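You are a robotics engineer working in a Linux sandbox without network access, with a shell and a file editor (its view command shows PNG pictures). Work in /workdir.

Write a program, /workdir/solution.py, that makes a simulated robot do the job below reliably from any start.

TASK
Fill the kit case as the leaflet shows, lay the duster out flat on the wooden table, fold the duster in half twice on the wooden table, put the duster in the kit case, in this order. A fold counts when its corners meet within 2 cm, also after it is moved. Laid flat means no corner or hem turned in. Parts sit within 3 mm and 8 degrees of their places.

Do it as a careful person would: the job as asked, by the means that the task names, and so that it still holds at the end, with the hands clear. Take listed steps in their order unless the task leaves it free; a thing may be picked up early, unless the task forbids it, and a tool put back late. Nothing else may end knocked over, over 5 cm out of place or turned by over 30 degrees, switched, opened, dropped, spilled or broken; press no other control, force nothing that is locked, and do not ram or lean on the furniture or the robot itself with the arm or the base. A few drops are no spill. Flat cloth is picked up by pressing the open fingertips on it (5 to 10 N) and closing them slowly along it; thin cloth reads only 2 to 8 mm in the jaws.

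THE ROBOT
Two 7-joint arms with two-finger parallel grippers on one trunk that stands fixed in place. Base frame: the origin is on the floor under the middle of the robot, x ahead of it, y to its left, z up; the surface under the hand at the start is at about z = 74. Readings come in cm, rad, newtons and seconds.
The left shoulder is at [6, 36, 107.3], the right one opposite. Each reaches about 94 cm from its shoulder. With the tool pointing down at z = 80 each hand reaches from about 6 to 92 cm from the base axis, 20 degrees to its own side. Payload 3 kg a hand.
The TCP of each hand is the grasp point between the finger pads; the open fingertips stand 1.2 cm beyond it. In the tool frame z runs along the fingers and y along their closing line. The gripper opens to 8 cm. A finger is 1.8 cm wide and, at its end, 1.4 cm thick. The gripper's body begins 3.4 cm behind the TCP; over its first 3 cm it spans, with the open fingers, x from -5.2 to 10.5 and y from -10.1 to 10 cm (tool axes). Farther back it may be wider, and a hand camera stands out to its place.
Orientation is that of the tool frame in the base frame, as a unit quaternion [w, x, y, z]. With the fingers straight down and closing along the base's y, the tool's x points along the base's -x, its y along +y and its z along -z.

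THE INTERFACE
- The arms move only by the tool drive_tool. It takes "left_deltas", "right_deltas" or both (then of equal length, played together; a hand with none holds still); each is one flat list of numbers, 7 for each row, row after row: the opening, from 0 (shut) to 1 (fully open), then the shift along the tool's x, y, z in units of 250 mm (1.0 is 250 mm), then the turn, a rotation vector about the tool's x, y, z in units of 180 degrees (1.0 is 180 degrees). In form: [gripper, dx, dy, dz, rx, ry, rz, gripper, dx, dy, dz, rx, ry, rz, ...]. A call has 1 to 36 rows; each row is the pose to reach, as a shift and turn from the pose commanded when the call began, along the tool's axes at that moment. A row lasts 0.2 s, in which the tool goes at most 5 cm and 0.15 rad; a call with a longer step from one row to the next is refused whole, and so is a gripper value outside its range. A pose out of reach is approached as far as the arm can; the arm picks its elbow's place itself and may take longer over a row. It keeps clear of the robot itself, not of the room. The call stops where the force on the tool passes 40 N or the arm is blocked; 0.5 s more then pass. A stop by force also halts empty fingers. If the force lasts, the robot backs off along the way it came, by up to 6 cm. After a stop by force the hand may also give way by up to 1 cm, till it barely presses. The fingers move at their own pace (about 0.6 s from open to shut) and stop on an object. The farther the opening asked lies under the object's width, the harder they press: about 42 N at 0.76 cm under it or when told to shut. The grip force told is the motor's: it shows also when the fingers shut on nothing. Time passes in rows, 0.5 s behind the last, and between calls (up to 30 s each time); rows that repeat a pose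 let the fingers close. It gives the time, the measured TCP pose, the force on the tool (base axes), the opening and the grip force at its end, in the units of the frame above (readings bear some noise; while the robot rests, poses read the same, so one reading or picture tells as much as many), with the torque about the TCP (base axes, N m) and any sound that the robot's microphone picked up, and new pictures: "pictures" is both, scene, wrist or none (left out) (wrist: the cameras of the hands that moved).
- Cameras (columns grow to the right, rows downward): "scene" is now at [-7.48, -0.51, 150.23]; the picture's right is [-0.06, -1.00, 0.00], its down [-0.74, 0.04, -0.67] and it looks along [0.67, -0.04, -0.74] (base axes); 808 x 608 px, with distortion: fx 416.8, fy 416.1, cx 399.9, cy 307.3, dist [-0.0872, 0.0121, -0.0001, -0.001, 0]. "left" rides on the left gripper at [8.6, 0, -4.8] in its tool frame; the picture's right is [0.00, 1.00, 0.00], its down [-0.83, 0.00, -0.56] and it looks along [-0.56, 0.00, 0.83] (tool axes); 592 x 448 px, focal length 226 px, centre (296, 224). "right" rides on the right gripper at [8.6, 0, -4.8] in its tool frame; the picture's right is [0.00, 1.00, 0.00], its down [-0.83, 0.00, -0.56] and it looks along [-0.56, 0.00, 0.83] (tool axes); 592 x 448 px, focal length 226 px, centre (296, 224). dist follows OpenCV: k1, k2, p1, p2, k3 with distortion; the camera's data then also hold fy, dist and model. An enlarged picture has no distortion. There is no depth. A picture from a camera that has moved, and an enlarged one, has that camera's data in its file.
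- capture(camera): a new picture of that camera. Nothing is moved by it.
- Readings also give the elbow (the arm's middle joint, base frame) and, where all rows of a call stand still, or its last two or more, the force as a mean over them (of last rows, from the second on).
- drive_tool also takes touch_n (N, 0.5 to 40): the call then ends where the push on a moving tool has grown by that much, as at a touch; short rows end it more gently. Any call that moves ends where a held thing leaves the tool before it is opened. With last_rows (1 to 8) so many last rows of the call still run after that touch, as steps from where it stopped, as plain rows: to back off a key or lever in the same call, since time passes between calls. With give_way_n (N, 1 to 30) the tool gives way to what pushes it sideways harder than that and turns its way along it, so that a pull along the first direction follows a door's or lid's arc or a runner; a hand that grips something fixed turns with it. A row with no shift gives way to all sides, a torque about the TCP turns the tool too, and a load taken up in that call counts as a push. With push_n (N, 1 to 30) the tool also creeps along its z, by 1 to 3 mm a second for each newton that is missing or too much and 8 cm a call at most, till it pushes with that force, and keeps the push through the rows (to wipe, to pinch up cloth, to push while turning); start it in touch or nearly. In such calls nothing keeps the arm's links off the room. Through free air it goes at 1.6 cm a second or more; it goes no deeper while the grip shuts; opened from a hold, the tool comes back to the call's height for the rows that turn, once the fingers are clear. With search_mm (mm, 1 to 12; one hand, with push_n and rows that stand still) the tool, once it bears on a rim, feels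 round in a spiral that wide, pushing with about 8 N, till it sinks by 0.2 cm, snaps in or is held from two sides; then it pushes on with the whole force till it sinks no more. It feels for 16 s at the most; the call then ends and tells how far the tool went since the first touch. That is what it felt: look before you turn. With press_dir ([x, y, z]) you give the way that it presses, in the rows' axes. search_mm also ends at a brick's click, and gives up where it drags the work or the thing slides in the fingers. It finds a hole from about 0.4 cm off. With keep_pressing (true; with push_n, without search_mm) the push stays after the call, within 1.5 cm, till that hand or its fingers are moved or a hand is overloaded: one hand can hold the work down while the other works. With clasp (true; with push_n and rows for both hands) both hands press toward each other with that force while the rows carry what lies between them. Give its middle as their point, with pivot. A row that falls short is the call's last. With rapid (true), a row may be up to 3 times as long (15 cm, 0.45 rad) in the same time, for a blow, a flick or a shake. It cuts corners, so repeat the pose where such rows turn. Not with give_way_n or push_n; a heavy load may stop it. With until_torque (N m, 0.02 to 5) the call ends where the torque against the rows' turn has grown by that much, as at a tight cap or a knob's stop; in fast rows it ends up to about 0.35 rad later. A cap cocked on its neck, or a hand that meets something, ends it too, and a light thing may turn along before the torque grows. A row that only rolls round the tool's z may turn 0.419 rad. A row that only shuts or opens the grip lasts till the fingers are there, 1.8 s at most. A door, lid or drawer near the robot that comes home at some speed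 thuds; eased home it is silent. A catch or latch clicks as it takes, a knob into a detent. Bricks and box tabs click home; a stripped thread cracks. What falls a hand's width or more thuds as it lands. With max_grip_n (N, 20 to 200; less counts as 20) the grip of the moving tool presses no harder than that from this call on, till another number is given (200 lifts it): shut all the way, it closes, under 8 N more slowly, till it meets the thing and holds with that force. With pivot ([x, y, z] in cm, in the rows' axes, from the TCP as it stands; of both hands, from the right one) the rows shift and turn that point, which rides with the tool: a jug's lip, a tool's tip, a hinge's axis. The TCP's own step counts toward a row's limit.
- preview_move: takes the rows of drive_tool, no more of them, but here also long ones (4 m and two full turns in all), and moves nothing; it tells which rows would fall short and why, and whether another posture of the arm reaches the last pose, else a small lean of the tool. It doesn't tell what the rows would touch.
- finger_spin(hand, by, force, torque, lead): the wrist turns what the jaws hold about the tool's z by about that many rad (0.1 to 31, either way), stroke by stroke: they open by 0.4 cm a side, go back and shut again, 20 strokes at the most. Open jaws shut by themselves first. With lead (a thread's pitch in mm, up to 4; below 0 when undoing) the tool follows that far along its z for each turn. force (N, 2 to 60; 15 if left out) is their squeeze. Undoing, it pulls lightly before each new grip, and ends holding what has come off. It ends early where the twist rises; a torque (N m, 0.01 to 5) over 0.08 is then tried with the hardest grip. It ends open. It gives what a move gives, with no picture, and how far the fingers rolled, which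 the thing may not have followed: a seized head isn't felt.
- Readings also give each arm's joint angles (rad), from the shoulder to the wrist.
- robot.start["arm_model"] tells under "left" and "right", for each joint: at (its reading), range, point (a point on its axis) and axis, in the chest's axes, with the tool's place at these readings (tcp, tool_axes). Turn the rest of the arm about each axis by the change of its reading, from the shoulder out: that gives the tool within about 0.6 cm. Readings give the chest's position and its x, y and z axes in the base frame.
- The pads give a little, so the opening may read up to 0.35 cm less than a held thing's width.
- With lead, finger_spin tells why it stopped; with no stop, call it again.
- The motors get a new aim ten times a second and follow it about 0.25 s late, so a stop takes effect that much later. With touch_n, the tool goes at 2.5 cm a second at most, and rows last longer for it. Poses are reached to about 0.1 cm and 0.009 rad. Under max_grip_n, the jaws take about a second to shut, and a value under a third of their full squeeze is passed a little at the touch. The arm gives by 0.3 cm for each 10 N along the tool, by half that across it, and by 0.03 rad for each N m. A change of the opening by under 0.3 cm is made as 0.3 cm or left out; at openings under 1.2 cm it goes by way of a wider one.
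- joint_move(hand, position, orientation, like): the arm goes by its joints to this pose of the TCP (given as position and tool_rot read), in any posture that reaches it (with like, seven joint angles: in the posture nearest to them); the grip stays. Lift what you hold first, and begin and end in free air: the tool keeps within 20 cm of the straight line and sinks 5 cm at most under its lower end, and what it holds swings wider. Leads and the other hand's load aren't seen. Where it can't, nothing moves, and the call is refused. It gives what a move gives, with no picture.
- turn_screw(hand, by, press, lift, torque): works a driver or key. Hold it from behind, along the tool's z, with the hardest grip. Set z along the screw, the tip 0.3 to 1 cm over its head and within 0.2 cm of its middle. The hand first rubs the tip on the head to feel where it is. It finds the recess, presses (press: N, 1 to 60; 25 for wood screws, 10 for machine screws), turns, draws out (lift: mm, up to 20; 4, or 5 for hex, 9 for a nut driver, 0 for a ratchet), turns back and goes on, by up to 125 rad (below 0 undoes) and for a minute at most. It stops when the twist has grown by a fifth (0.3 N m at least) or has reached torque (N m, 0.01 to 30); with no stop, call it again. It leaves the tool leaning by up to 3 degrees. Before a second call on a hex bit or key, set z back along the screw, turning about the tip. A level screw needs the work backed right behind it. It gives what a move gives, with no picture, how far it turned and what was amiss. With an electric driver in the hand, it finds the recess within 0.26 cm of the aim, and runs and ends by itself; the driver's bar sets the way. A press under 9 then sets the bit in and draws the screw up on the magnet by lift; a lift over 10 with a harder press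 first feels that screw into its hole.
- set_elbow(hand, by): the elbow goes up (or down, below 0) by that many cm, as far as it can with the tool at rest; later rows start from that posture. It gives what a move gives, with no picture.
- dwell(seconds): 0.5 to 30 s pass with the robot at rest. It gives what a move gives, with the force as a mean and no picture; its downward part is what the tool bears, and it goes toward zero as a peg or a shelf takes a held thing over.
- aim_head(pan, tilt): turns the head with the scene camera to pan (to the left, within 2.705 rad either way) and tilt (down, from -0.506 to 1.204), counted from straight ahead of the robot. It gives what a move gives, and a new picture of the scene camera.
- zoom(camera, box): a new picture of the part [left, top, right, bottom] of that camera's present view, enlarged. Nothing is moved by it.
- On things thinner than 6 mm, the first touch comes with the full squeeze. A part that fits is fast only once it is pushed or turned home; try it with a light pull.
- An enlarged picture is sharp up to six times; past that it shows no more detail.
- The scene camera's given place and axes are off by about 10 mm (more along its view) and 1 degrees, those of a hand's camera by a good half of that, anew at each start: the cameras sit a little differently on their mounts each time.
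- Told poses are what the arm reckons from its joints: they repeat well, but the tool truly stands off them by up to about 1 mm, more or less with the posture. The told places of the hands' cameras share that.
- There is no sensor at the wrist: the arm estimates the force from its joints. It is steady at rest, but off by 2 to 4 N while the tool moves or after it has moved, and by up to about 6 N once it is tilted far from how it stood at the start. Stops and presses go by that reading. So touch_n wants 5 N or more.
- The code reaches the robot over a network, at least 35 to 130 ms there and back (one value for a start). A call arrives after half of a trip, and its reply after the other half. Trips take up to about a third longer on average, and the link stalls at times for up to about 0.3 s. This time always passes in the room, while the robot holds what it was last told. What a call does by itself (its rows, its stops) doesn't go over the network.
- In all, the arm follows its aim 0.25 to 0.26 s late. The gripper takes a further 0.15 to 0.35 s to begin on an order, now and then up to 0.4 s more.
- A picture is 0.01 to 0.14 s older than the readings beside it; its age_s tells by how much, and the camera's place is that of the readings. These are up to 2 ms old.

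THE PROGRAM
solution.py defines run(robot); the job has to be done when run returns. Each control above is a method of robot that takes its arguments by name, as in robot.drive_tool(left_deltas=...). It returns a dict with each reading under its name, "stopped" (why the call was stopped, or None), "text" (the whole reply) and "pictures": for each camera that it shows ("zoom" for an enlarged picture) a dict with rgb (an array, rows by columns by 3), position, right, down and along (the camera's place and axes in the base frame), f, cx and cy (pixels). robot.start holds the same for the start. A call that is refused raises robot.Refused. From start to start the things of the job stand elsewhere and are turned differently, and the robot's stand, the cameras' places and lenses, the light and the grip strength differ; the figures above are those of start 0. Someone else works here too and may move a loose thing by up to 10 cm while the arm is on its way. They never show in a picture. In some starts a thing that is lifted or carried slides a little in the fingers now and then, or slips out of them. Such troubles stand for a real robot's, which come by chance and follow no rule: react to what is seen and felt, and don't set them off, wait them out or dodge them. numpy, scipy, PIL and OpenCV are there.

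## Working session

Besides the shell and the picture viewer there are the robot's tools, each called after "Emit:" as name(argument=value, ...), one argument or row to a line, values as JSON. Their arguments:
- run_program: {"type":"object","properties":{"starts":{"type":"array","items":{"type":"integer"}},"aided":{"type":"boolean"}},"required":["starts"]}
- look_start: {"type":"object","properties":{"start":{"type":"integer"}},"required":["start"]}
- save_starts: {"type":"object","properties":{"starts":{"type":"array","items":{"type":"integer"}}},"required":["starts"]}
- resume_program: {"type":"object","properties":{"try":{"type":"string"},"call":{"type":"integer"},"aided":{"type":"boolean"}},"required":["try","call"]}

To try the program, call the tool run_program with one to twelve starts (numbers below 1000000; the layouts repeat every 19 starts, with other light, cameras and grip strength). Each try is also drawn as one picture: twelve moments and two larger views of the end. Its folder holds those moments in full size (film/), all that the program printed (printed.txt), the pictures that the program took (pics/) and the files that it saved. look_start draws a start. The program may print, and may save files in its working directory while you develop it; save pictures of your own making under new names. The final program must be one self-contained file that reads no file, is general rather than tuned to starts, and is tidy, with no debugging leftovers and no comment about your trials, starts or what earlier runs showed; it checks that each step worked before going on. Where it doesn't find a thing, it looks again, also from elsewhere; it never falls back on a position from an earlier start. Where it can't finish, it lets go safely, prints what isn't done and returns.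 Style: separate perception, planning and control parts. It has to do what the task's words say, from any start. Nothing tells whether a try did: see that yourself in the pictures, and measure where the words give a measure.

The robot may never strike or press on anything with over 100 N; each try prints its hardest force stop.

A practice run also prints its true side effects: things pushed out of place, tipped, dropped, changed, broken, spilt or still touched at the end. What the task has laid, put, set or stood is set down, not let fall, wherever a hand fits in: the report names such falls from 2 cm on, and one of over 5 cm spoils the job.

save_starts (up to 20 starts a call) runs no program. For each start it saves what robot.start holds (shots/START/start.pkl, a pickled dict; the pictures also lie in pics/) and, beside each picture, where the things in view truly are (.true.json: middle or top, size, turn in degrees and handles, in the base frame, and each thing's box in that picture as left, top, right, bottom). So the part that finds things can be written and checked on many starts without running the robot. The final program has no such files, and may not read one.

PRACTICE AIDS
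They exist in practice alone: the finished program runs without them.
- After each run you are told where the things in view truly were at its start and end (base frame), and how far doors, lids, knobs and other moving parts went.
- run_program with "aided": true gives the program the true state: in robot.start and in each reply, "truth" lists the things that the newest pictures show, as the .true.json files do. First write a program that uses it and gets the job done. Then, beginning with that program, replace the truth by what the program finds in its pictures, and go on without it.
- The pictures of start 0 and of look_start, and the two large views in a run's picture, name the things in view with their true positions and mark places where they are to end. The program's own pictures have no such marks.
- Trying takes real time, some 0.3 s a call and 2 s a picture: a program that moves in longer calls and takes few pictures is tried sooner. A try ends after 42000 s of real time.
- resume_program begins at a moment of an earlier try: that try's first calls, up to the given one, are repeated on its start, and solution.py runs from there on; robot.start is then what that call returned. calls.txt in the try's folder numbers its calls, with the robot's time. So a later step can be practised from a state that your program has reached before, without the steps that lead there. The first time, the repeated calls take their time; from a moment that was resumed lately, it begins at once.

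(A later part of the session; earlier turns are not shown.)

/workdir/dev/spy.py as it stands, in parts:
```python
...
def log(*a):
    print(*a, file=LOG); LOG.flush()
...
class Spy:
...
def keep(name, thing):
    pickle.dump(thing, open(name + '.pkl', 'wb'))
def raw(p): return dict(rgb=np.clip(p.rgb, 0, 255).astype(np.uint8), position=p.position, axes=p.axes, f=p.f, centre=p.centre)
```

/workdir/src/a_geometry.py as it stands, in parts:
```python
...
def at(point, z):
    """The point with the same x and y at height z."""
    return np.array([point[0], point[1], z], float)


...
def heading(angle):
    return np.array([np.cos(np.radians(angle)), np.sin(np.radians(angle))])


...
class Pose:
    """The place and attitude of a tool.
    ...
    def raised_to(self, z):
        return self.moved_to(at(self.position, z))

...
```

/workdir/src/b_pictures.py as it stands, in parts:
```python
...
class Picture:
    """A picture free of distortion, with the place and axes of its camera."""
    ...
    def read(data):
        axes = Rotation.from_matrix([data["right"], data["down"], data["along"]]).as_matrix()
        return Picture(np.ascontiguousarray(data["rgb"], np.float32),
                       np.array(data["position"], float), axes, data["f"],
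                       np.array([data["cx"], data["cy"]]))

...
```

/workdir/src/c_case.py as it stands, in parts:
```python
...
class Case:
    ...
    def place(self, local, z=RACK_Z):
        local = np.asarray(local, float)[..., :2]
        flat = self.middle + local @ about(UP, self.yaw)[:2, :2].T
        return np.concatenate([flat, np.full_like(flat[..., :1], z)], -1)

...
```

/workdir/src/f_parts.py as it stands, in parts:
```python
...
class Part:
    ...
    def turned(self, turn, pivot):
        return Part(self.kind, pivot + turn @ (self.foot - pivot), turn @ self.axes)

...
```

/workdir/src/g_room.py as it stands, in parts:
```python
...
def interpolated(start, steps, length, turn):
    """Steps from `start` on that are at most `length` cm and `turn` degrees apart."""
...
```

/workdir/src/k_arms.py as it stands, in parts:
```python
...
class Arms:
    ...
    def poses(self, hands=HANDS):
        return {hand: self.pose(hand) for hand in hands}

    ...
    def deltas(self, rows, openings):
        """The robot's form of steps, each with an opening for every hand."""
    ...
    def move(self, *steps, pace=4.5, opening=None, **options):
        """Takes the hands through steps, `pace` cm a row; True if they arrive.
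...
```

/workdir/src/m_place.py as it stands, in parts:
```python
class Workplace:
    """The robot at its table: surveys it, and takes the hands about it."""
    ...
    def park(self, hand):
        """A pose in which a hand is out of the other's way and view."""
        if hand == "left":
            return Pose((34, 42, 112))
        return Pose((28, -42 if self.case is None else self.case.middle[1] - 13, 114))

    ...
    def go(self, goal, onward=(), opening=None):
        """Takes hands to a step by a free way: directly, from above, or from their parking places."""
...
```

```bash
cd /workdir && cat src/h_plan_duster.py
```

```text
PINCH_Z = TABLE_Z + FINGERTIP + 0.2
HALF_FOLD = DUSTER_SIDE / 2


class Pinch:
    """Where open fingertips close on the cloth: pressed on it, or with no `push`, from either side of it."""

    def __init__(self, site, yaw, pitch, opening, push=7.0, floor=TABLE_Z):
        tips = Pose((0, 0, 0), yaw, pitch).place([0, 0, FINGERTIP])
        self.pose = resting(Pose(at(site, 0) - tips, yaw, pitch), opening, floor + 0.15)
        self.opening, self.push = opening, push

    def shifted(self, shift):
        other = copy.copy(self)
        other.pose = self.pose.shifted(shift)
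        return other

    def fingertips(self):
        """The corners of the two fingertips' ends."""
        half = self.opening / 2
        return self.pose.place([[[x, side * y, FINGERTIP] for x in (-0.9, 0.9) for y in (half, half + 1.4)]
                                for side in (-1, 1)])


def poses_of(pinches):
    return {hand: pinch.pose for hand, pinch in pinches.items()}


class Pair:
    """Two hands that hold the duster between them, and move as one."""

    def __init__(self, step):
        across = (step["left"].position - step["right"].position)[:2]
        self.middle = (step["left"].position + step["right"].position)[:2] / 2
        self.span = float(np.linalg.norm(across))
        self.turn = wrap(bearing(across) - 90)
        self.angles = {hand: unwound(hand, step[hand]).angles - [self.turn, 0, 0] for hand in HANDS}

    def eased(self, share, lean):
        """The pair with its hands turned along the held edge by a share, and leaning toward the robot."""
        pair = copy.copy(self)
        pair.angles = {hand: np.array([yaw - share * wrap(yaw, 180), -lean * np.sign(heading(yaw)[0]), 0])
                       for hand, (yaw, _, _) in self.angles.items()}
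        return pair

    def step(self, middle, z, span=None, turn=0.0):
        half = heading(90 + turn) * (self.span if span is None else span) / 2
        return {hand: leaned_into_reach(hand, Pose(at(middle + SIDE[hand] * half, z),
                                                   *self.angles[hand] + [turn, 0, 0]))
                for hand in HANDS}

    def can_turn(self, middle, turn=0.0):
        """Whether both wrists get to this turn without unwinding."""
        return all(abs(self.angles[hand][0] + turn - WRIST_MIDDLE[hand]
                       - bearing(pose.position - SHOULDER[hand])) < 150
                   for hand, pose in self.step(middle, 100, None, turn).items())

    def swing(self, middle, low, high, turn=0.0):
        """Steps that lift the duster straight up to `low`, then carry and turn it on the way up."""
        return [self.step(self.middle + (middle - self.middle) * share, low + (high - low) * share ** 0.7,
                          None, self.turn + (turn - self.turn) * share) for share in np.linspace(0, 1, 6)]


def landed(step):
    """The step with the hands so low that their fingers can just open."""
    return {hand: resting(pose, 7.0, TABLE_Z + 0.45) for hand, pose in step.items()}


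class Spread:
    """A plan to hold the duster up taut by two tips, and to draw it down on the table.

    Its lower edge lands at x = `first`, and the hands end at x = `last`.
    """

    def __init__(self, pinches, pair, lane, first, last, drop):
        self.pinches, self.pair, self.lane, self.first, self.last = pinches, pair, lane, first, last
        self.way = np.sign(last - first)
        self.touch_z = PINCH_Z + drop
        self.hang = np.array([min(first, last) + (12 if self.way > 0 else 20), lane])

    def lift(self):
        return Pair(poses_of(self.pinches)).swing(self.hang, 90, self.touch_z + 2.5)

    def stretched(self):
        pair = Pair(poses_of(self.pinches))
        return pair.step(self.hang, self.touch_z + 2.5, min(pair.span + 14, 44))

    def lay(self, span):
        first, last, way, z = self.first, self.last, self.way, self.touch_z
        slope = np.linspace((first + way * 3.5, z - 2), (last - way * 1.5, PINCH_Z + 1.5), 4)
        steps = [self.pair.step((x, self.lane + max(span - 31, 0) / 2), height, span)
                 for x, height in ((first, z + 2.5), (first + way * 0.5, z), *slope, (last, PINCH_Z))]
        return steps[:-1] + [landed(steps[-1])]


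class Fold:
    """A plan to lift the duster by its middle line, and to lay it down doubled round `centre`.

    The hanging halves are drawn in over the table's front edge, which brushes both backward.
    Where they bend on to the table, the layers shift against each other; so the hands lean
    forward, and bend them as much the other way.
    """
    LEAN = 72

    def __init__(self, pinches, front, centre, stretch, parting):
        self.pinches, self.front, self.centre = pinches, front, centre
        self.parting = parting       # how far the fingers open as they push the crease over
        self.pair = Pair(poses_of(pinches))
        self.pair.span += stretch
        self.gathered = max(pinch.opening for pinch in pinches.values()) / 2

    def leaning(self, x, z):
        """A step in which the hands lean as far as the table and their reach let them."""
        upright = self.pair.step(np.array([x, self.centre[1]]), z)
        for lean in range(self.LEAN, -1, -3):
            step = {hand: pose.turned([0, 1, 0], lean) for hand, pose in upright.items()}
            if all(clearance([], pose, 0.0) > 0.8 and arm_stretch(hand, pose) < 70 for hand, pose in step.items()):
                break
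        return step

    def lift(self):
        z = PINCH_Z + HALF_FOLD - self.gathered + 3.2
        return self.pair.swing(np.array([self.front + 5, self.centre[1]]), z, z) + [
            self.leaning(self.front + x, z) for x in (2, -0.5)]

    def lay(self):
        z = PINCH_Z + HALF_FOLD - self.gathered - 3.5
        end = self.centre + [HALF_FOLD / 2 - self.gathered + 0.7, 0]
        places = [(self.front - 0.5, z), (self.front + 4, z),
                  *np.linspace((self.front + 9, z), (end[0], PINCH_Z + 0.9), 6)[:-1]]
        return [self.leaning(*place) for place in places] + [landed(self.pair.step(end, PINCH_Z))]


def hems(sheet):
    """(cost, tip, tip) of the stretches of the outline that may be hems, counter-clockwise."""
    ends = [sheet.tip_at(tip.index + way * int(run / OUTLINE_STEP - 3))
            for tip in sheet.tips if tip.crisp for way, run in zip((-1, 1), tip.runs)]
    ends = [end for end in ends if dist(end.place, sheet.tip_near(end.place).place) > 4]
    found = []
    for a, b in itertools.permutations(sheet.tips + ends, 2):
        length, count = dist(a.place, b.place), (b.index - a.index) % len(sheet.outline)
        crisp = a.crisp + b.crisp
        if (DUSTER_SIDE - (14 if crisp else 7) < length < DUSTER_SIDE + 2.5
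                and count * OUTLINE_STEP < 1.4 * length):
            blunt = sum(np.clip(tip.angle - 95, 0, 45) + max(75 - tip.angle, 0) / 2 for tip in (a, b))
            found.append((abs(length - DUSTER_SIDE) * (0.5 if crisp else 1) + blunt / 12 - 6 * crisp
                          + sheet.bulge(sheet.stretch(a.index, count)), a, b))
    return found


def likely_corners(sheet):
    """The tips: first those that stand out like the duster's own corners and lie near the robot."""
    return cheapest((max(tip.angle, 90) - 40 * tip.crisp - 4 * np.clip(min(tip.runs), 10, 20)
                     - 2 * dist(tip.place, sheet.middle) + tip.place[0], tip) for tip in sheet.tips)


def kite_flank(sheet, head):
    """The point on the side of the trailing end, after the duster was dragged by `head`."""
    spokes = sheet.outline - head.place
    reach = np.linalg.norm(spokes, axis=1)
    aside = np.abs(spokes @ perp(unit(spokes[reach.argmax()])))
    return sheet.tip_at(int(np.where(reach > min(DUSTER_SIDE, reach.max() - 3), aside, -1).argmax()))


class DusterPlanner:
    """Works out where the hands take the duster, and where they lay it down."""

    def __init__(self, table, case):
        self.table, self.case = table, case
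        self.obstacles = fixtures(table) + case_solids(case) + [
            Solid.box(case.place([ROW_X, 0], TABLE_Z), [3.0, 10.0, 10.0], about(UP, case.yaw))]
        self.case_side = case.place([CASE_HALF, CASE_HALF * [-1, 1]])[:, 1].max()
        self.lane = max(self.case_side + 20, 0.0)
        self.peeling = False         # whether only the top one of the duster's layers is to be taken
        self.refused = []            # (hand, pose) of pinches that the arms couldn't get to

    def allows(self, pinches):
        """Whether the hands fit at these pinches, with their fingertips on the table."""
        step = poses_of(pinches)
        if any(hand in step and dist(step[hand].position, pose.position) < 2
               and dist(step[hand].axes, pose.axes) < 0.15 for hand, pose in self.refused):
            return False
        return (all(self.table.holds(pinch.fingertips(), -0.3).all()
                    and is_free(self.obstacles, {hand: pinch.pose}, pinch.opening)
                    for hand, pinch in pinches.items())
                and (len(step) < 2 or min(arms_gap({hand: pose.raised_to(z) for hand, pose in step.items()})
                                          for z in (PINCH_Z, 90)) > 0.6))

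    def easiest(self, hand, pinches, shift=np.zeros(3)):
        """(cost, pinch) of the pinch that suits the arm best among those that fit, also when shifted; or None."""
        rated = sorted(((abs(pinch.pose.angles[1]) / 12 + strain(hand, pinch.pose), pinch) for pinch in pinches),
                       key=lambda choice: choice[0])
        return next(((cost, pinch) for cost, pinch in rated if self.allows({hand: pinch})
                     and (not shift.any() or self.allows({hand: pinch.shifted(shift)}))), None)

    def pinches(self, hand, sheet, tip):
        """(cost, pinch) of the ways to take a tip: best from either side of it, else along one of its edges."""
        half, pointed = np.radians(tip.angle / 2), tip.angle < 125
        depth = np.clip(2.1 / np.tan(half), 1.3, 3.5)
        ways = [(abs(skew) / 8, skew, depth, 0.55 * np.sign(skew) * np.sin(2 * half), 7.5 if pointed else 5.0)
                for skew in (0, -15, 15)]
        if pointed:
            along = 2.0 + 1.4 / np.tan(2 * half)
            ways += [(5.0, side * (90 - tip.angle / 2), along * np.cos(half) + 1.4 * np.sin(half),
                      side * (along * np.sin(half) - 1.4 * np.cos(half)), 5.0) for side in (-1, 1)]
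        if self.peeling:
            ways = [(abs(skew) / 15, skew, 4.0, 0.0, 4.5) for skew in (0, -20, 20)]
        choices = []
        for (cost, skew, inside, aside, opening), flip in itertools.product(ways, (0, 180)):
            for more in (0, 1, 2, 3.5, 5):
                site = tip.place + tip.inward * (inside + more) - perp(tip.inward) * aside
                choice = self.easiest(hand, (Pinch(site, bearing(tip.inward) + skew + flip, pitch, opening,
                                                   floor=self.case.floor(site)) for pitch in (0, -12, 12, -24, 24)))
                if choice:
                    choices.append((cost + more + choice[0] + (wrist_turn(hand, choice[1].pose) / 150) ** 2, choice[1]))
                    break
        for _, pinch in choices:
            if max(sheet.depth(corners).max() for corners in pinch.fingertips()) < 0.25:
                pinch.push = 0.0
        return choices

    def drag(self, hand):
        """Steps that hang the duster from one hand and draw it out along the table, to the left."""
        x, y = max(self.table.front + 16, 46), np.clip(self.case_side + 10, -16, self.table.left - 52)
        places = ((x, y, 123), (x, y + 3, 118), (x, y + 24, 94), (x, y + 45, PINCH_Z + 1))
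        if hand == "right":
            places = ((x - 4, self.lane - 5, 116), (x, self.lane, 100), (x, self.lane + 12, PINCH_Z + 2))
        return [{hand: leaned_into_reach(hand, Pose(place, WRIST_MIDDLE[hand]))} for place in places]

    def spread(self, sheet, a, b, is_hem):
        """The best plan to spread the duster from two tips, or None.

        A hem is laid with the same face up if that can be done, since turning it over twists its corners.
        """
        rated = []
        for behind, tips in ((False, (a, b)), (True, (b, a))):
            turn = wrap(bearing(tips[0].place - tips[1].place) - 90)
            choices = (self.pinches(hand, sheet, tip) if abs(turn) < 115 else [] for hand, tip in zip(HANDS, tips))
            for (first, left), (second, right) in itertools.product(*choices):
                askew = sum(abs(wrap(pinch.pose.yaw - turn)) for pinch in (left, right))
                rated.append((first + second + (turn / 70) ** 2 + askew / 120 + 3 * (behind and is_hem),
                              ({"left": left, "right": right}, behind and is_hem)))
        middle, across = (self.table.front + 14, self.lane + 4), perp(unit(b.place - a.place))
        options = list(itertools.islice(
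            ((pinches, away) for pinches, away in cheapest(rated)
             if Pair(poses_of(pinches)).can_turn(middle) and self.allows(pinches)), 10))
        plans = (self.fit_spread(pinches, away, abs((Pair(poses_of(pinches)).middle - a.place) @ across))
                 for pinches, away in options + [(pinches, False) for pinches, away in options[:3] if away])
        return next(filter(None, plans), None)

    def fit_spread(self, pinches, away, inset):
        """The plan that lays the duster between the table's edge and the leaflet, or None."""
        pair, front, inset = Pair(poses_of(pinches)), self.table.front, np.clip(inset, 1.2, 3.0)
        for ease, lane in itertools.product(((0, 0), (0.5, 0), (1, 0), (1, 12), (1, 22)),
                                            self.lane + np.array([0, 4, 8])):
            back = self.table.clear_to(lane - 19, lane + 19) - 0.7
            margin = np.clip(back - front - DUSTER_SIDE - 0.5, 1.7, 3.5)
            first, last = min(back, front + 42), front + margin + inset
            if away:
                first, last = front - 4, front + margin + DUSTER_SIDE - inset
            plan = Spread(pinches, pair.eased(*ease), lane, first, last, DUSTER_SIDE - inset)
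            steps = plan.lay(DUSTER_SIDE - 2.5)
            if all(plan.pair.can_turn(np.array([x, lane])) and is_free(self.obstacles, step, 7.0)
                   for x, step in ((last, steps[-1]), (first, steps[0]))) and all(
                       is_free(self.obstacles, step) for step in plan.lift()[1::2]):
                return plan
        return None

    def stroke(self, hand, site, shift):
        """The press of shut fingertips on a site, from which they are free to slide by `shift`; or None."""
        for yaws in ((0, 180), (30, -30, 60, -60, 90, -90)):
            choice = self.easiest(hand, (Pinch(site, yaw, pitch, 0.0, 6.0) for yaw in yaws
                                         for pitch in (0, 8, -8, 16, -16)), shift)
            if choice:
                return choice[1]
        return None

    def smoothing(self, sheet):
        """(presses, shifts) that draw the corners of a nearly flat duster out square, two at a time."""
        corners = sheet.quadrilateral()
        middle = corners.mean(0)
        turn = np.mean([wrap(bearing(corner - middle) - 45, 90) for corner in corners])
        spokes = heading(turn - 45 + 90 * np.arange(4)).T
        tips = np.array([max(corner, sheet.outline[(sheet.outline @ spoke).argmax()], key=spoke.dot)
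                         for corner, spoke in zip(corners, spokes)])
        square = spokes * (DUSTER_SIDE + 0.4) / np.sqrt(2)
        back = self.table.clear_to(middle[1] - 19, middle[1] + 19)
        middle[0] = min(max(middle[0], self.table.front + 1 + square[:, 0].max()), back - 1.5 - square[:, 0].max())
        shifts, strokes = middle + square - tips, []
        for way, ends in sorted(((1, [1, 0]), (-1, [2, 3])), key=lambda hem: hem[0] * shifts[hem[1], 0].sum()):
            pulls = {hand: np.array([way * max(way * shifts[k, 0], 0), shifts[k, 1], 0]) for hand, k in zip(HANDS, ends)}
            presses = {hand: self.stroke(hand, tips[k] - spokes[k] * 2.7, pulls[hand]) for hand, k in zip(HANDS, ends)}
            if all(presses.values()) and self.allows(presses):
                strokes.append((presses, pulls))
        return strokes

    def fit_fold(self, pinches, centre, half_width, stretch, parting):
        """The plan that lays the doubled duster round `centre`, if it and the hands have room there."""
        plan = Fold(pinches, self.table.front, centre, stretch, parting)
        if (centre[1] - half_width > self.case_side + 1.5 and plan.pair.can_turn(centre)
                and all(is_free(self.obstacles, step, 3.0) for step in plan.lift()[-3:] + plan.lay())):
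            return plan
        return None

    def first_fold(self, corners, trailing):
        """The plan for the flat duster with these corners, or None.

        The middle line is measured from the hem that trailed, since that one lies without slack.
        """
        ends = {}
        for hand, far, near in (("right", *corners[[0, 3]]), ("left", *corners[[1, 2]])):
            slack = np.clip(DUSTER_SIDE - dist(far, near), 0, 1.2)
            ends[hand] = (far + near) / 2 + unit(near - far) * trailing * slack / 2
        across = unit(ends["left"] - ends["right"])
        choices = {hand: self.easiest(hand, (Pinch(end - SIDE[hand] * across * 1.3, bearing(-SIDE[hand] * across),
                                                   pitch, 5.5) for pitch in (0, 8, 14)))
                   for hand, end in ends.items()}
        pinches = {hand: choice[1] for hand, choice in choices.items() if choice}
        spots = cheapest((abs(x - max(14, 50 - self.table.front)) + abs(y - 4) / 2, (x, y))
                         for x in (12.5, 14, 16, 18, 20, 22) for y in (1, 4, 7, 10, 13))
        if len(pinches) < 2 or not self.allows(pinches):
            return None
        for margin, (x, y) in itertools.product((2.0, 0.8), spots):
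            centre, half = np.array([self.table.front + x, self.lane + y]), np.array([HALF_FOLD / 2, 0])
            if all(self.second_fold(centre + off + half, centre + off - half)
                   for off in margin * np.array([[1, -1], [1, 0.6], [-0.6, 0]])):
                plan = self.fit_fold(pinches, centre, HALF_FOLD, 0.0, 3.0)
                if plan:
                    return plan
        return None

    def second_fold(self, crease, hem):
        """The plan for the strip, from the middles of its crease and of its hems, or None.

        The hands lean outward, so that their fingertips bite with an edge and gather both layers.
        """
        inward = unit(crease - hem)
        for lean in (18, 14, 10):
            pinches = {"left": Pinch(hem + inward * 1.7, bearing(inward), -20, FULL_OPENING, 9.0),
                       "right": Pinch(crease - inward * 1.55, bearing(-inward), -lean, 6.8, 9.0)}
            for x, y in itertools.product((15, 13.5), (2, 5, -1, 8)) if self.allows(pinches) else ():
                centre = np.array([self.table.front + x, self.lane + y])
                plan = self.fit_fold(pinches, centre, HALF_FOLD / 2 + 3, 0.8, FULL_OPENING)
                if plan:
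                    return plan
        return None

    def stack_pinch(self, square):
        """The right hand's pinch from either side of the folded duster's four corners, or None."""
        corners = square.quadrilateral()
        inward = unit(corners[0] - corners[2])
        along, across = square.outline @ inward, square.outline @ perp(inward)
        for depth in along.min() + np.arange(3.8, 2.0, -0.05):
            tip = across[along < depth]
            if np.ptp(tip) < FULL_OPENING - 0.5:
                break
        site = inward * (depth - 0.9) + perp(inward) * (tip.min() + tip.max()) / 2
        pinch = Pinch(site, bearing(inward), 0, FULL_OPENING, 0.0)
        return pinch if self.allows({"right": pinch}) else None

    def stow(self, pinch):
        """Steps that hang the folded duster from its corners, and steps that lay it along the tray's diagonal.

        The hand leans toward the cloth as far as this hangs down, so that it doesn't work loose.
        """
        start, inward = pinch.pose, at(heading(pinch.pose.yaw), 0)
        lift = [Pose(start.position + inward * along + UP * up, start.yaw, pitch)
                for along, up, pitch in ((2, 6, 25), (7, 14, 45), (14, 25, 50))]
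        middle, yaw = self.case.place(TRAY_MIDDLE, TRAY_Z), self.case.yaw + 45
        lay = [Pose(middle - at(heading(yaw), 0) * along + UP * up, yaw, pitch) for along, up, pitch in (
            (-8.5, 26, 50), (-8.5, 21, 50), (-3, 16, 45), (3.3, 9.5, 30), (9.1, 3, 10), (9.1, 1.5, 3))]
        return [[{"right": leaned_into_reach("right", pose)} for pose in poses] for poses in (lift + lay[:1], lay[1:])]
```

```bash
cd /workdir && cat src/p_duster.py; cat dev/work.py dev/d2.py dev/lab.py dev/spy.py dev/build.sh
```

```text
class DusterWork:
    """Lays the duster flat, folds it twice and puts it in the case."""
    HOLDING = 0.08                   # the least opening that shows cloth between the pads

    def __init__(self, place):
        self.place, self.arms, self.eyes, self.table = place, place.arms, place.eyes, place.table
        self.planner = DusterPlanner(place.table, place.case)
        self.arms.obstacles = self.planner.obstacles
        self.seen_at = self.table.left - 26
        self.trailing = 0.0          # 1 if the far hem trailed when the duster was last laid, -1 if the near

    # ---- looking

    def sheet_in(self, picture, z):
        table = self.table
        plan = Plan(picture, (table.front - 5, table.right), (table.back, table.left), z, 0.125)
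        on_case = np.all(np.abs(self.place.case.local(plan.places)) < CASE_HALF + 1, axis=-1)
        return Sheet(plan, np.where(on_case, 0.3, 0.2))

    def take_view(self):
        """Takes a hand right above where the duster was seen, and the other aside; returns the first."""
        table = self.table
        hand = "left" if self.seen_at > self.planner.case_side else "right"
        view = pulled_into_reach(hand, Pose((table.front + 15, max(self.seen_at, table.right + 22), 116), 0, 20))
        aside = Pose((table.front + 4, np.clip(view.position[1] - 42, table.right + 20, -25), 110))
        step = {"left": view, "right": aside} if hand == "left" else {"left": self.place.park("left"), "right": view}
        if not self.place.go(step, opening=FULL_OPENING):
            return None
        for tangled in filter(self.arms.is_tangled, HANDS):
            self.arms.untangle(tangled, step[tangled])
        return hand

    def look(self, z=TABLE_Z + 0.2):
        """The duster's outline at height z, seen from right above it."""
        elsewhere = [self.place.case.middle[1], self.planner.lane - 10, self.planner.lane + 30]
        for _ in range(8):
            hand = self.take_view()
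            picture = hand and self.eyes.look(hand)
            sheet = picture and self.sheet_in(picture, z)
            if not (sheet and sheet.found):
                self.seen_at = elsewhere.pop() if elsewhere else self.seen_at
            elif abs(sheet.middle[1] - self.seen_at) > 12:
                self.seen_at = sheet.middle[1]
            else:
                outline = np.c_[sheet.outline, np.full(len(sheet.outline), z)]
                closer = self.sheet_in(self.eyes.enlarge(hand, picture, outline, 2.0), z)
                return closer if closer.found else sheet
        raise Unfinished("the duster can't be found")

    # ---- taking and letting go

    def holds(self, hand):
        return self.arms.opening[hand] == 0 and self.arms.width(hand) > self.HOLDING

    def press(self, rows, openings, push, **options):
        """Drives through short steps with the fingertips pressed down; True unless that is stopped."""
        down = np.mean([-UP @ pose.axes for pose in rows[0].values()], axis=0)
        return self.arms.send(rows, openings, push_n=push, press_dir=down.tolist(), **options)

    def press_shut(self, pinches, more):
        """Presses the open fingertips on the cloth and closes them along it."""
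        now = self.arms.poses(pinches)
        shares = (1, 1, 1, 1, 0.85, 0.7, 0.55, 0.4, 0.2, 0, 0)
        rows = [{hand: pose.shifted(pose.axes[:, 1] * 0.03 * (k % 2)) for hand, pose in now.items()}
                for k in range(len(shares))]
        openings = [{hand: pinch.opening * share for hand, pinch in pinches.items()} for share in shares]
        if not self.press(rows, openings, max(pinch.push for pinch in pinches.values()) + more, max_grip_n=30):
            self.arms.jaws(pinches, 0.0)

    def sweep_shut(self, hands):
        """Lowers the open fingertips till they touch, and closes them without pressing."""
        for hand in hands:
            self.arms.shift([hand], UP * -1.1, pace=0.12, touch_n=5)
        self.arms.jaws(hands, 0.0, 4, max_grip_n=200)

    def pinch(self, pinches, more=0.0, in_turn=False):
        """Pinches the cloth, with both hands at once or one after the other; False if they can't get there."""
        start = {hand: pose.shifted(UP * 0.55) for hand, pose in poses_of(pinches).items()}
        if in_turn:
            start["right"] = start["right"].shifted(UP)
        if not self.place.approach(start, {hand: pinch.opening for hand, pinch in pinches.items()}):
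            self.planner.refused += poses_of(pinches).items()
            return False
        pressed = {hand: pinch for hand, pinch in pinches.items() if pinch.push}
        if in_turn:
            self.press_shut({"left": pressed.pop("left")}, more)
            self.arms.shift(["right"], -UP)
        if pressed:
            self.press_shut(pressed, more)
        swept = [hand for hand, pinch in pinches.items() if not pinch.push]
        if swept:
            self.sweep_shut(swept)
        self.arms.shift(pinches, UP * 0.6, max_grip_n=200)
        return True

    def take(self, pinches, in_turn=False):
        """Pinches up the cloth, once more with a hand that comes up empty; True if all hands hold it."""
        if len(pinches) == 1:
            self.place.make_room_for(*pinches)
        if self.pinch(pinches, 0.0, in_turn):
            empty = {hand: pinch for hand, pinch in pinches.items() if not self.holds(hand)}
            if not empty or (self.pinch(empty, 3.0) and all(self.holds(hand) for hand in pinches)):
                self.planner.refused = []
                return True
        self.release(pinches)
        return False

    def release(self, hands, opening=7.0):
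        self.arms.jaws(hands, opening, 3)
        self.arms.rise(hands, 82, pace=2.5)

    def carry(self, steps, pace):
        """Takes the duster through steps; if that fails, lowers it on the table and lets go."""
        arms = self.arms
        if arms.move(*steps, pace=pace) and all(self.holds(hand) for hand in steps[-1]):
            return True
        holding = [hand for hand in HANDS if self.holds(hand)]
        spot = np.array([self.table.front + 12, self.planner.lane + 5])
        if len(holding) == 2:
            pair = Pair(arms.poses())
            arms.move(*pair.swing(spot, 92, 92), pair.step(spot, PINCH_Z + 1.5), pace=2.5)
        elif holding:
            self.place.make_room_for(*holding)
            arms.rise(holding, 100)
            arms.move(*({hand: leaned_into_reach(hand, Pose(at(spot, z), WRIST_MIDDLE[hand])) for hand in holding}
                        for z in (105, PINCH_Z + 3)), pace=2.5)
        self.release(holding or HANDS)
        self.seen_at = spot[1]
        return False

    # ---- laying flat

    def drag_out(self, sheet, tips):
        """Hangs the duster from the first tip in reach and draws it along the table.

        Returns where that tip ends, if the duster was drawn out in full.
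        """
        for hand, tip in itertools.product(HANDS, tips):
            pinches = cheapest(self.planner.pinches(hand, sheet, tip))
            if pinches:
                break
        else:
            raise Unfinished("the duster lies out of reach")
        steps = self.planner.drag(hand)
        up = leaned_into_reach(hand, pinches[0].pose.raised_to(92 if hand == "left" else 112))
        if not (self.take({hand: pinches[0]}) and self.carry([{hand: up}], 3.5) and self.carry(steps[:1], 3.5)
                and self.carry(steps[1:], 2.5)):
            return None
        head = self.arms.pose(hand).position[:2]
        self.release([hand], 4.0)
        self.seen_at, self.trailing = head[1] - 18, 0.0
        return head if hand == "left" else None

    def spread(self, plan):
        arms = self.arms
        if self.take(plan.pinches) and self.carry(plan.lift(), 3.5):
            arms.move(plan.stretched(), pace=0.3, touch_n=6)
            if self.carry(plan.lay(Pair(arms.poses()).span - 0.9), 2.0):
                self.release(HANDS)
                self.seen_at, self.trailing = plan.lane, -plan.way

    def hem_plans(self, sheet, most):
        """Plans to lay the duster by a hem; the one that trailed when it was last laid lies best."""
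        rated = [(cost + (0.5 - self.trailing) * ((a.place + b.place) / 2 - sheet.middle)[0] / 8, (a, b))
                 for cost, a, b in hems(sheet) if cost < most]
        return filter(None, (self.planner.spread(sheet, a, b, True) for a, b in cheapest(rated)[:4]))

    def smooth(self, strokes):
        """Presses shut fingertips on two corners at a time, and slides them outward."""
        for presses, shifts in strokes:
            if self.place.approach({hand: pose.shifted(UP * 0.55) for hand, pose in poses_of(presses).items()}, 0.0, 80):
                now = self.arms.poses()
                shares = np.r_[np.zeros(4), np.linspace(0, 1, 3 + int(max(map(np.linalg.norm, shifts.values())) / 0.7)), 1]
                self.press([{hand: now[hand].shifted(shifts[hand] * share) for hand in HANDS} for share in shares],
                           [dict.fromkeys(HANDS, 0.0)] * len(shares), presses["left"].push)
                self.arms.rise(HANDS, 80, pace=2.0)
        self.trailing = 0.0

    def unfold(self, sheet):
        """Takes the duster by the top layer of its near corners, to undo folds that went wrong."""
        self.planner.peeling, self.trailing = True, -1.0
        plan = next(self.hem_plans(sheet, 3), None) if sheet.area > 450 else None
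        head = self.spread(plan) if plan else self.drag_out(sheet, [sheet.tip_near(sheet.quadrilateral()[2])])
        self.planner.peeling = False
        return head

    def lay_flat(self, head=None):
        """Draws the duster out, lays it by its hems and smooths it; returns the plan for its first fold."""
        best, idle, near, smoothed = 0.0, 0, 0, 0
        for _ in range(30):
            sheet = self.look()
            near += sheet.area > 1030
            if sheet.area > 1060 and sheet.shortfall() < min(0.7 + 0.07 * near, 1.2):
                plan = self.planner.first_fold(sheet.quadrilateral(), self.trailing)
                if plan:
                    return plan
            if sheet.area > 870 and sheet.bluntness() < 2.2 and smoothed < 2:
                self.smooth(self.planner.smoothing(sheet))
                smoothed += 1
                continue
            best, idle = (sheet.area, 0) if sheet.area > min(best + 50, 950) else (best, idle + 1)
            tips, plans = likely_corners(sheet), self.hem_plans(sheet, 9 if head is None else -4)
            if head is not None and tips:
                tip = sheet.tip_near(head)
                tips.sort(key=lambda other: -dist(other.place, tip.place))
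                plans = itertools.chain(plans, [self.planner.spread(sheet, tip, kite_flank(sheet, tip), False)])
            elif idle > 1:
                plans = itertools.islice(plans, 1, max(4 - idle, 1))
            plan, head, smoothed = next(plans, None), None, 0
            if plan:
                self.spread(plan)
            else:
                head = self.drag_out(sheet, tips[:4] + [sheet.tip_at(sheet.outline[:, 0].argmin())])
                best, idle = 0.0, 0
        raise Unfinished("the duster won't lie flat")

    # ---- folding

    def fold(self, plan, in_turn=False):
        """Lays the duster down doubled and pushes its crease over; returns its outline then."""
        if not (plan and self.take(plan.pinches, in_turn) and self.carry(plan.lift(), 2.2)
                and self.carry(plan.lay(), 1.6)):
            return None
        shares, now = np.linspace(0, 1, 7)[1:], self.arms.poses()
        self.arms.send([{hand: pose.shifted(share * np.array([4.5, 0, 0.1])) for hand, pose in now.items()}
                        for share in shares], [dict.fromkeys(HANDS, share * plan.parting) for share in shares])
        self.arms.shift(HANDS, np.array([1.0, 0, 5]), pace=1.5)
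        self.seen_at, self.trailing = plan.centre[1], 0.0
        return self.look()

    def fold_twice(self):
        """Lays the duster flat and folds it, anew if a fold goes wrong; returns the outline of the square."""
        head = None
        for _ in range(5):
            sheet = self.fold(self.lay_flat(head))
            line = sheet and sheet.middle_line()
            if line:
                sheet = self.fold(self.planner.second_fold(*line), in_turn=True) or self.look()
                if sheet.is_quarter():
                    return sheet
            head = self.unfold(sheet) if sheet and sheet.area < 650 else None
        raise Unfinished("the duster won't stay folded")

    # ---- putting it away

    def stow(self, square):
        """Lays the folded duster in the tray, and presses down the corners that it was held by."""
        arms, pinch = self.arms, self.planner.stack_pinch(square)
        if not (pinch and self.take({"right": pinch})):
            return False
        lift, lay = self.planner.stow(pinch)
        if not (self.carry(lift, 2.0) and self.carry(lay, 1.2)):
            return False
        arms.jaws(["right"], 4.5, 3)
        low = leaned_into_reach("right", Pose(at(arms.pose("right").position, TRAY_Z + FINGERTIP + 1.0),
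                                              arms.pose("right").yaw))
        above = low.shifted(UP * 4.3)
        arms.move({"right": above}, pace=2.0)
        arms.jaws(["right"], 0.0)
        arms.move({"right": low}, pace=1.0)
        return arms.move({"right": above}, pace=1.5)

    def run(self):
        for _ in range(4):
            if self.stow(self.fold_twice()):
                return
        raise Unfinished("the duster won't stay folded")
def mismatch():
    c = np.array(TRUTH['duster']['own_corners'])
    return np.array([[dist(a, b) for b in c] for a in c])[np.triu_indices(4, 1)].round(1)
def variant_rng(robot):
    return np.random.default_rng(int(robot.start['pictures']['scene']['rgb'][::37, ::41].astype(int).sum()))
class Logged(DusterWork):
    tag = 'x'
    def sheet_in(s, picture, z):
        s.pictures = getattr(s, 'pictures', [])[-1:] + [picture]
        return super().sheet_in(picture, z)
    def look(s, z=TABLE_Z + 0.2):
        sheet = super().look(z); t = s.table
        show_sheet(s, sheet, Plan(s.pictures[0], (t.front - 5, t.right), (t.back, t.left), 74.2, .125), s.tag)
        keep(f'look{COUNT[0]:02d}', dict(picture=raw(s.pictures[1]), truth=TRUTH.get('duster'), table=vars(s.table), tag=s.tag, case=(*s.place.case.middle, s.place.case.yaw), mount=s.eyes.mount))
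        if s.tag.startswith('fold'): log('FOLDED', s.tag, sheet.sides().round(1), round(sheet.area), TRUTH.get('duster') and mismatch())
        else: log('  hems', [(round(float(c), 1), a.place.round(1).tolist(), b.place.round(1).tolist()) for c, a, b in sorted(hems(sheet), key=lambda h: h[0])[:3]])
        return sheet
    def pinch(s, pinches, more=0.0, in_turn=False):
        mark(s, *[p.pose for p in pinches.values()]); ok = super().pinch(pinches, more, in_turn)
        log('PINCH' if ok else 'NOPINCH', s.tag, more, {h: s.arms.width(h) for h in pinches}, [(p.opening, p.push, p.pose.angles.round().astype(int).tolist(), round(wrist_bend(h, p.pose)), s.arms.readings[h + '_joint angles'][5]) for h, p in pinches.items()])
        return ok
    def drag_out(s, *a):
        s.tag = 'drag'; return super().drag_out(*a)
    def smooth(s, strokes):
        s.tag = 'smooth'; log('SMOOTH', [{h: v[:2].round(1).tolist() for h, v in sh.items()} for _, sh in strokes])
        for pr, _ in strokes: mark(s, *[p.pose for p in pr.values()])
        return super().smooth(strokes)
    def spread(s, plan):
        s.tag = 'toward' if plan.way < 0 else 'away'; return super().spread(plan)
    def fold(s, plan, in_turn=False):
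        s.tag = 'fold2' if in_turn else 'fold1'; log('PLAN', s.tag, plan and plan.centre); return super().fold(plan, in_turn)
    def stow(s, square):
        s.tag = 'stow'; return super().stow(square)
    def carry(s, steps, pace):
        ok = super().carry(steps, pace)
        if not ok: log('CARRYFAIL')
        return ok
def tray_look(work, tag):
    case = work.place.case; c = case.place(TRAY_MIDDLE)
    work.place.go({'right': leaned_into_reach('right', Pose((c[0] - 2, c[1], 102), 0, 25))}, opening=8)
    pic = work.eyes.look('right'); pic = work.eyes.enlarge('right', pic, case.place(TRAY_MIDDLE + TRAY_HALF * np.array([[1, 1], [1, -1], [-1, 1], [-1, -1]]), 75), 2)
    keep('tray', dict(picture=raw(pic), truth=TRUTH.get('duster'), case=(*case.middle, case.yaw)))
    plan = Plan(pic, c[:2] - 13, c[:2] + 13, 75, .0625); cv2.imwrite('top_99_tray.jpg', np.uint8(np.clip(plan.rgb[::-1, ::-1, ::-1], 0, 255)))
    if TRUTH.get('duster'): log('FOLDED tray', mismatch(), (np.array(TRUTH['duster']['own_corners']) - at(c, 74)).round(1).tolist(), TRUTH['duster']['top_z'])
class Trial(Logged):
    limit = 430
    def look(s, z=TABLE_Z + 0.2):
        if s.limit and s.arms.readings['time'] > s.limit and not s.tag.startswith('fold'): raise Unfinished('time')
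        return super().look(z)
    def stage(s, name, origin, yaw):
        pic = s.arms.robot.zoom(camera='right', box=[186, 200, 406, 366])['pictures']['zoom']
        cv2.imwrite(f'st_{s.round}_{name}.jpg', cv2.resize(np.ascontiguousarray(pic['rgb'][..., ::-1]), (320, 240), interpolation=cv2.INTER_AREA))
        c = (np.array(TRUTH['duster']['own_corners']) - origin) @ about(UP, yaw)
        if name == 'before': s.order = np.argsort(c[:, 2]) if s.round == 0 else s.order
        log('STAGE', s.round, name, mismatch().max(), s.arms.width('right'), c[s.order].round(1).tolist())
    def carry_over(s, square, tray, bite, back, press):
        arms, pinch = s.arms, s.planner.stack_pinch(square)
        if not pinch: log('NO STACK PINCH'); return False
        s.tag = 'stow'; yaw = pinch.pose.yaw; inward = at(heading(yaw), 0); origin = at(pinch.pose.position, TABLE_Z)
        s.stage('before', origin, yaw)
        if not s.take({'right': pinch}): return False
        if bite:
            s.stage('first', origin, yaw)
            arms.jaws(['right'], 8.0, 2); pinch = pinch.shifted(inward * bite); origin = origin + inward * bite
            arms.move({'right': pinch.pose.shifted(UP * 0.4)}, pace=0.7); s.sweep_shut(['right']); arms.shift(['right'], UP * 0.6)
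        s.stage('shut', origin, yaw)
        start = pinch.pose
        lift = [Pose(start.position + inward * along + UP * up, start.yaw, pitch) for along, up, pitch in ((2, 6, 25), (7, 14, 45), (14, 25, 50))]
        middle, yaw = (s.place.case.place(TRAY_MIDDLE, TRAY_Z), s.place.case.yaw + 45) if tray else (at(s.home, TABLE_Z), -45)
        middle = middle + at(heading(yaw), 0) * bite
        lay = [Pose(middle - at(heading(yaw), 0) * along + UP * up, yaw, pitch) for along, up, pitch in (
            (-8.5, 26, 50), (-8.5, 21 - bite, 50), (-3, 16 - bite, 45), (3.3, 9.5 - bite, 30), (9.1, 3, 10), (9.1, 1.5, 3))]
        lift, lay = [[{"right": leaned_into_reach("right", pose)} for pose in poses] for poses in (lift + lay[:1], lay[1:])]
        if not (s.carry(lift, 2.5) and s.carry(lay, 1.2)): return False
        origin = at(arms.pose('right').position, middle[2]); s.stage('laid', origin, yaw)
        arms.jaws(['right'], 4.5, 3)
        low = leaned_into_reach('right', Pose(origin + at(heading(yaw), 0) * back + UP * (FINGERTIP + press), yaw))
        arms.move({'right': low.moved_to(at(origin, origin[2] + 6.5))}, pace=2.0); s.stage('open', origin, yaw)
        arms.move({'right': low.raised_to(origin[2] + 6.5)}, opening=0.0); arms.jaws(['right'], 0.0)
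        arms.move({'right': low}, pace=1.0); arms.move({'right': low.shifted(UP * 4.3)}, pace=1.5); s.stage('pressed', origin, yaw)
        return True
    def run(s):
        rng = variant_rng(s.arms.robot); square = s.fold_twice(); s.limit = 0; s.home = square.middle + [2, 0]
        for s.round in range(4):
            variant = [float(rng.choice(v)) for v in ((0, 1.4), (0, 2), (0.6, 1.0))]
            tray = s.round == 3 or s.arms.readings['time'] > 470
            log('VARIANT', s.round, tray, variant)
            if not s.carry_over(square, tray, *variant): return
            if tray: return tray_look(s, 'tray')
            square = s.look()
            if mismatch().max() > 3: return
def run(robot):
    robot = Spy(robot)
    try:
        place = Workplace(robot); place.survey(); log('SURVEY', robot.time); Trial(place).run(); print('done')
    except Unfinished as e: print('unfinished', e)
    except Exception: log(traceback.format_exc()); print('crashed')
class Lab:
    """Helpers for experiments resumed from an earlier run."""
    def __init__(s, robot, table, case):
        s.robot = Spy(robot); s.n = 0
        s.place = Workplace(s.robot); s.arms = s.place.arms
        s.place.case = Case(*case); s.place.table = T = Table.__new__(Table); vars(T).update(table); T.leaflet = np.array(T.leaflet)
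        s.work = DusterWork(s.place); s.planner = s.work.planner
    def corners(s):
        """far right, far left, near left, near right"""
        s.robot.capture(camera='scene'); c = np.array(TRUTH['duster']['own_corners'])[:, :2]; m = c.mean(0)
        return np.array(sorted(c, key=lambda p: (bearing(p - m) + 90) % 360))
    def save(s, rgb, tag):
        s.n += 1; cv2.imwrite(f'top_{s.n:02d}_{tag}.jpg', cv2.resize(np.ascontiguousarray(rgb[..., ::-1]), (400, 300), interpolation=cv2.INTER_AREA))
    def snap(s, h, tag, box=(186, 200, 406, 366)):
        s.save(s.robot.zoom(camera=h, box=list(box))['pictures']['zoom']['rgb'], tag)
    def scene(s, point, tag, half=18, cam='scene'):
        pic = Picture.read(s.robot.capture(camera=cam)['pictures'][cam]); c = pic.project(point); r = half * pic.f / dist(pic.position, point)
        box = [int(v) for v in (max(c[0] - r * 1.33, 0), max(c[1] - r, 0), min(c[0] + r * 1.33, pic.size[0]), min(c[1] + r, pic.size[1]))]
        s.snap(cam, tag, box)
    def top(s, tag, xy, h='left', spots=()):
        a = s.arms; a.rise(HANDS, 88); o = HANDS[1 - HANDS.index(h)]
        s.place.go({o: Pose((40, SIDE[o] * 35, 108)), h: Pose((xy[0] - 2, xy[1], 106), 0, 25)}, opening=8)
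        pic = Picture.read(s.robot.capture(camera=h)['pictures'][h])
        plan = Plan(pic, (xy[0] - 16.5, xy[1] - 22), (xy[0] + 16.5, xy[1] + 22), 74.3, .11)
        im = np.uint8(np.clip(plan.rgb, 0, 255))[::-1, ::-1].copy()
        for p in TRUTH['duster']['own_corners']: cv2.circle(im, (int(im.shape[1] - 1 - (p[1] - plan.low[1]) / .11), int(im.shape[0] - 1 - (p[0] - plan.low[0]) / .11)), 3, (255, 0, 0), 1)
        s.save(im, tag); log('TOP', tag, TRUTH['duster']['own_corners'], mismatch(), TRUTH['duster']['top_z'])
        for p in spots:
            c = pic.project(at(p, 74.5)); s.snap(h, tag + 'z', [int(v) for v in (c[0] - 48, c[1] - 36, c[0] + 48, c[1] + 36)])
        return Sheet(plan, 0.2)
def mismatch():
    c = np.array(TRUTH['duster']['own_corners'])
    return np.array([[dist(a, b) for b in c] for a in c])[np.triu_indices(4, 1)].round(1)
START6 = (dict(front=40.0, back=109.9, right=-58.3, left=55.4, leaflet=[[82.2, -31.9], [83.2, 10.1]]), (60.0, -29.0, 0.0))
def run(robot):
    lab = Lab(robot, *SETUP)
    try: experiment(lab, lab.arms)
    except Exception: log(traceback.format_exc()); print('crashed')


# ---------------------------------------------------------------- development harness
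import pickle, os, traceback
LOG = open('log.txt', 'a')
def log(*a):
    print(*a, file=LOG); LOG.flush()
np.set_printoptions(precision=2, suppress=True, linewidth=220)
TRUTH = {}
class Spy:
    def __init__(s, robot):
        s.robot = robot; s.start = robot.start; s.Refused = robot.Refused; s.n = 0; s.time = 0; s.note(robot.start)
    def note(s, rep):
        for t in rep.get('truth') or []:
            TRUTH[t['name'] + ('_top' if 'top' in t else '')] = t
    def __getattr__(s, name):
        def call(**k):
            try: rep = getattr(s.robot, name)(**k)
            except s.Refused as e: log('   REFUSED', name, str(e)[:200]); raise
            s.n += 1; s.note(rep); s.time = rep.get('time', s.time)
            if name == 'preview_move' and 'fall short' in rep['text']: log('   PREVIEW', rep['text'][:260].replace('\n', ' '))
            if name == 'drive_tool':
                H = [h for h in HANDS if h + '_deltas' in k]
                opt = {a: b for a, b in k.items() if not a.endswith('_deltas') and a != 'pictures'}
                extra = [l for l in rep['text'].split('\n') if 'short' in l or 'heard' in l or 'sound' in l or 'search' in l or 'first touch' in l]
                log(f"   #{s.n} t={rep['time']} r{len(k[H[0] + '_deltas']) // 7}", opt or '', ' | '.join(
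                    f"{h[0]} {np.array(rep[h + '_position'])} a={Pose.read(rep, h).angles.round().astype(int)} F={np.array(rep[h + '_ft_force']).round().astype(int)} w={rep[h + '_gripper_width']} e={aside(rep, h)}" for h in H),
                    ('STOP ' + rep['stopped'][8:110]) if rep['stopped'] else '', *[e[:200] for e in extra])
            elif name in ('set_elbow', 'joint_move'): log(f"   #{s.n} t={rep['time']} {name}", k['hand'], aside(rep, k['hand']), rep['stopped'] or '')
            return rep
        return call
def aside(rep, h):
    n = perp(unit((Pose.read(rep, h).place([0, 0, -20.7]) - SHOULDER[h])[:2])); return round(float((rep[h + '_elbow'] - SHOULDER[h])[:2] @ n))

COUNT = [0]
def show_sheet(work, sheet, plan, tag):
    t = TRUTH.get('duster'); COUNT[0] += 1
    im = np.clip(plan.rgb[..., ::-1], 0, 255).astype(np.uint8)[::-1, ::-1].copy()
    def px(p): return (int(im.shape[1] - 1 - (p[1] - plan.low[1]) / plan.cell), int(im.shape[0] - 1 - (p[0] - plan.low[0]) / plan.cell))
    if sheet.found:
        for tip in sheet.tips: cv2.circle(im, px(tip.place), 4, (0, 255, 0) if tip.crisp else (0, 255, 255), -1)
    if t:
        for k, p in enumerate(t['own_corners']):
            cv2.circle(im, px(p), 4, (0, 0, 255), 1); cv2.putText(im, str(k), px(p), 0, .5, (0, 0, 255), 1)
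    c = px((work.table.front + 21, sheet.middle[1] if sheet.found else work.planner.lane)); R = int(26 / plan.cell)
    work.shown = (im, px, c, R, f'top_{COUNT[0]:02d}_{tag}.jpg'); mark(work)
    log('LOOK', COUNT[0], tag, 't', work.arms.readings['time'], 'call', work.arms.robot.n, 'area', round(sheet.area), 'short', sheet.found and round(sheet.shortfall(), 1), t and (t['own_corners'], t['lies_open'], t['top_z']))
def mark(work, *poses):
    im, px, c, R, name = work.shown
    for p in poses: cv2.line(im, px(p.place([0, -2, 0])), px(p.place([0, 2, 0])), (0, 255, 0), 2)
    cv2.imwrite(name, cv2.getRectSubPix(im, (2 * R, 2 * R), (float(c[0]), float(c[1]))))
def keep(name, thing):
    pickle.dump(thing, open(name + '.pkl', 'wb'))
def raw(p): return dict(rgb=np.clip(p.rgb, 0, 255).astype(np.uint8), position=p.position, axes=p.axes, f=p.f, centre=p.centre)
#!/bin/bash
# build.sh tail.py... : the program's parts plus the harness and an experiment
cd /workdir; cat src/*.py dev/spy.py "$@" > solution.py; python3 -m py_compile solution.py && wc -l solution.py
```

```bash
cd /workdir && cat > dev/p1.py <<'EOF'
def run(robot):
    robot = Spy(robot); place = Workplace(robot); arms = place.arms
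    place.go({'right': Pose((30, -42, 114)), 'left': Pose((30, 2, 108), -180, 20)})
    for k, p in enumerate([Pose((30, 2, 108), -180, 20), Pose((34, 0, 88), -180, -10)]):
        arms.move({'left': p}); keep(f'plat{k}', raw(Picture.read(robot.capture(camera='left')['pictures']['left'])))
    arms.move({'left': Pose((30, 2, 108), -180, 20)})
    place.go({'left': place.park('left')})
    arms.move({'right': Pose((30, 0, 95), 135)})
    for F in (25, 30, 35, 45):
        for y in (-12, 0, 12):
            out = []
            for psi in (45, 20):
                for roll in (30, 45, 60, 80):
                    p = Pose((F - 1.5, y, 73.5), psi + 90).turned(at(heading(psi + 90), 0), -roll)
                    rows = interpolated(arms.poses(['right']), [{'right': p.raised_to(90)}, {'right': p}], 40.0, 70.0)
                    rep = robot.robot.preview_move(**arms.deltas(rows, [arms.opening] * len(rows)))
                    bad = 'fall short' in rep['text']; out.append((psi, roll, 'X' if bad else 'ok'))
                    if bad: log('P', F, y, psi, roll, p.axes[:, 2].round(2), rep['text'][:420].replace('\n', ' '))
            log('ROW', F, y, out)
EOF
dev/build.sh dev/p1.py
```

```text
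2362 solution.py
```

Emit:
run_program(
  starts=[15],
)

```text
start 15: the program ran to its end; ended at 33 s after 106 calls; force stops 0; side effects: none; picture: runs/055_start15/film.png
truly, at the start (base frame, cm): contact fluid bottle middle [69.9, -41.8, 78.3], turned 125.0 degrees; swab tube middle [64.2, -39.6, 78.3], turned 54.0 degrees; polish tin middle [51.5, -57.0, 76.8], turned -15.0 degrees; dust brush middle [43.1, -51.0, 77.8], turned -65.0 degrees; cleaning cartridge middle [33.4, -51.1, 77.3], turned -24.0 degrees; duster middle [54.4, 27.2, 76.1], its own corners [[51.0, 23.1, 74.1], [42.4, 29.6, 74.1], [59.0, 24.9, 78.6], [62.6, 19.3, 74.1]], 23% lying open; wooden table top [60.0, -6.5, 74.0], turned 90.0 degrees; kit case top [40.7, -34.0, 74.4], turned 90.0 degrees; leaflet middle [75.6, -5.7, 87.3], turned -80.0 degrees; kit case middle [45.0, -34.0, 76.0], turned -90.0 degrees
truly, at the end (base frame, cm): polish tin middle [51.5, -57.0, 76.8], turned -15.0 degrees; dust brush middle [43.1, -51.0, 77.8], turned -65.0 degrees; cleaning cartridge middle [33.4, -51.1, 77.3], turned -24.0 degrees; duster middle [54.4, 27.2, 76.1], its own corners [[51.0, 23.1, 74.1], [42.4, 29.6, 74.1], [59.0, 24.9, 78.6], [62.6, 19.3, 74.1]], 23% lying open; kit case top [40.7, -34.0, 74.4], turned 90.0 degrees; grey supply plug middle [46.0, 60.9, 74.6], turned -180.0 degrees; kit case middle [45.0, -34.0, 76.0], turned -90.0 degrees
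```

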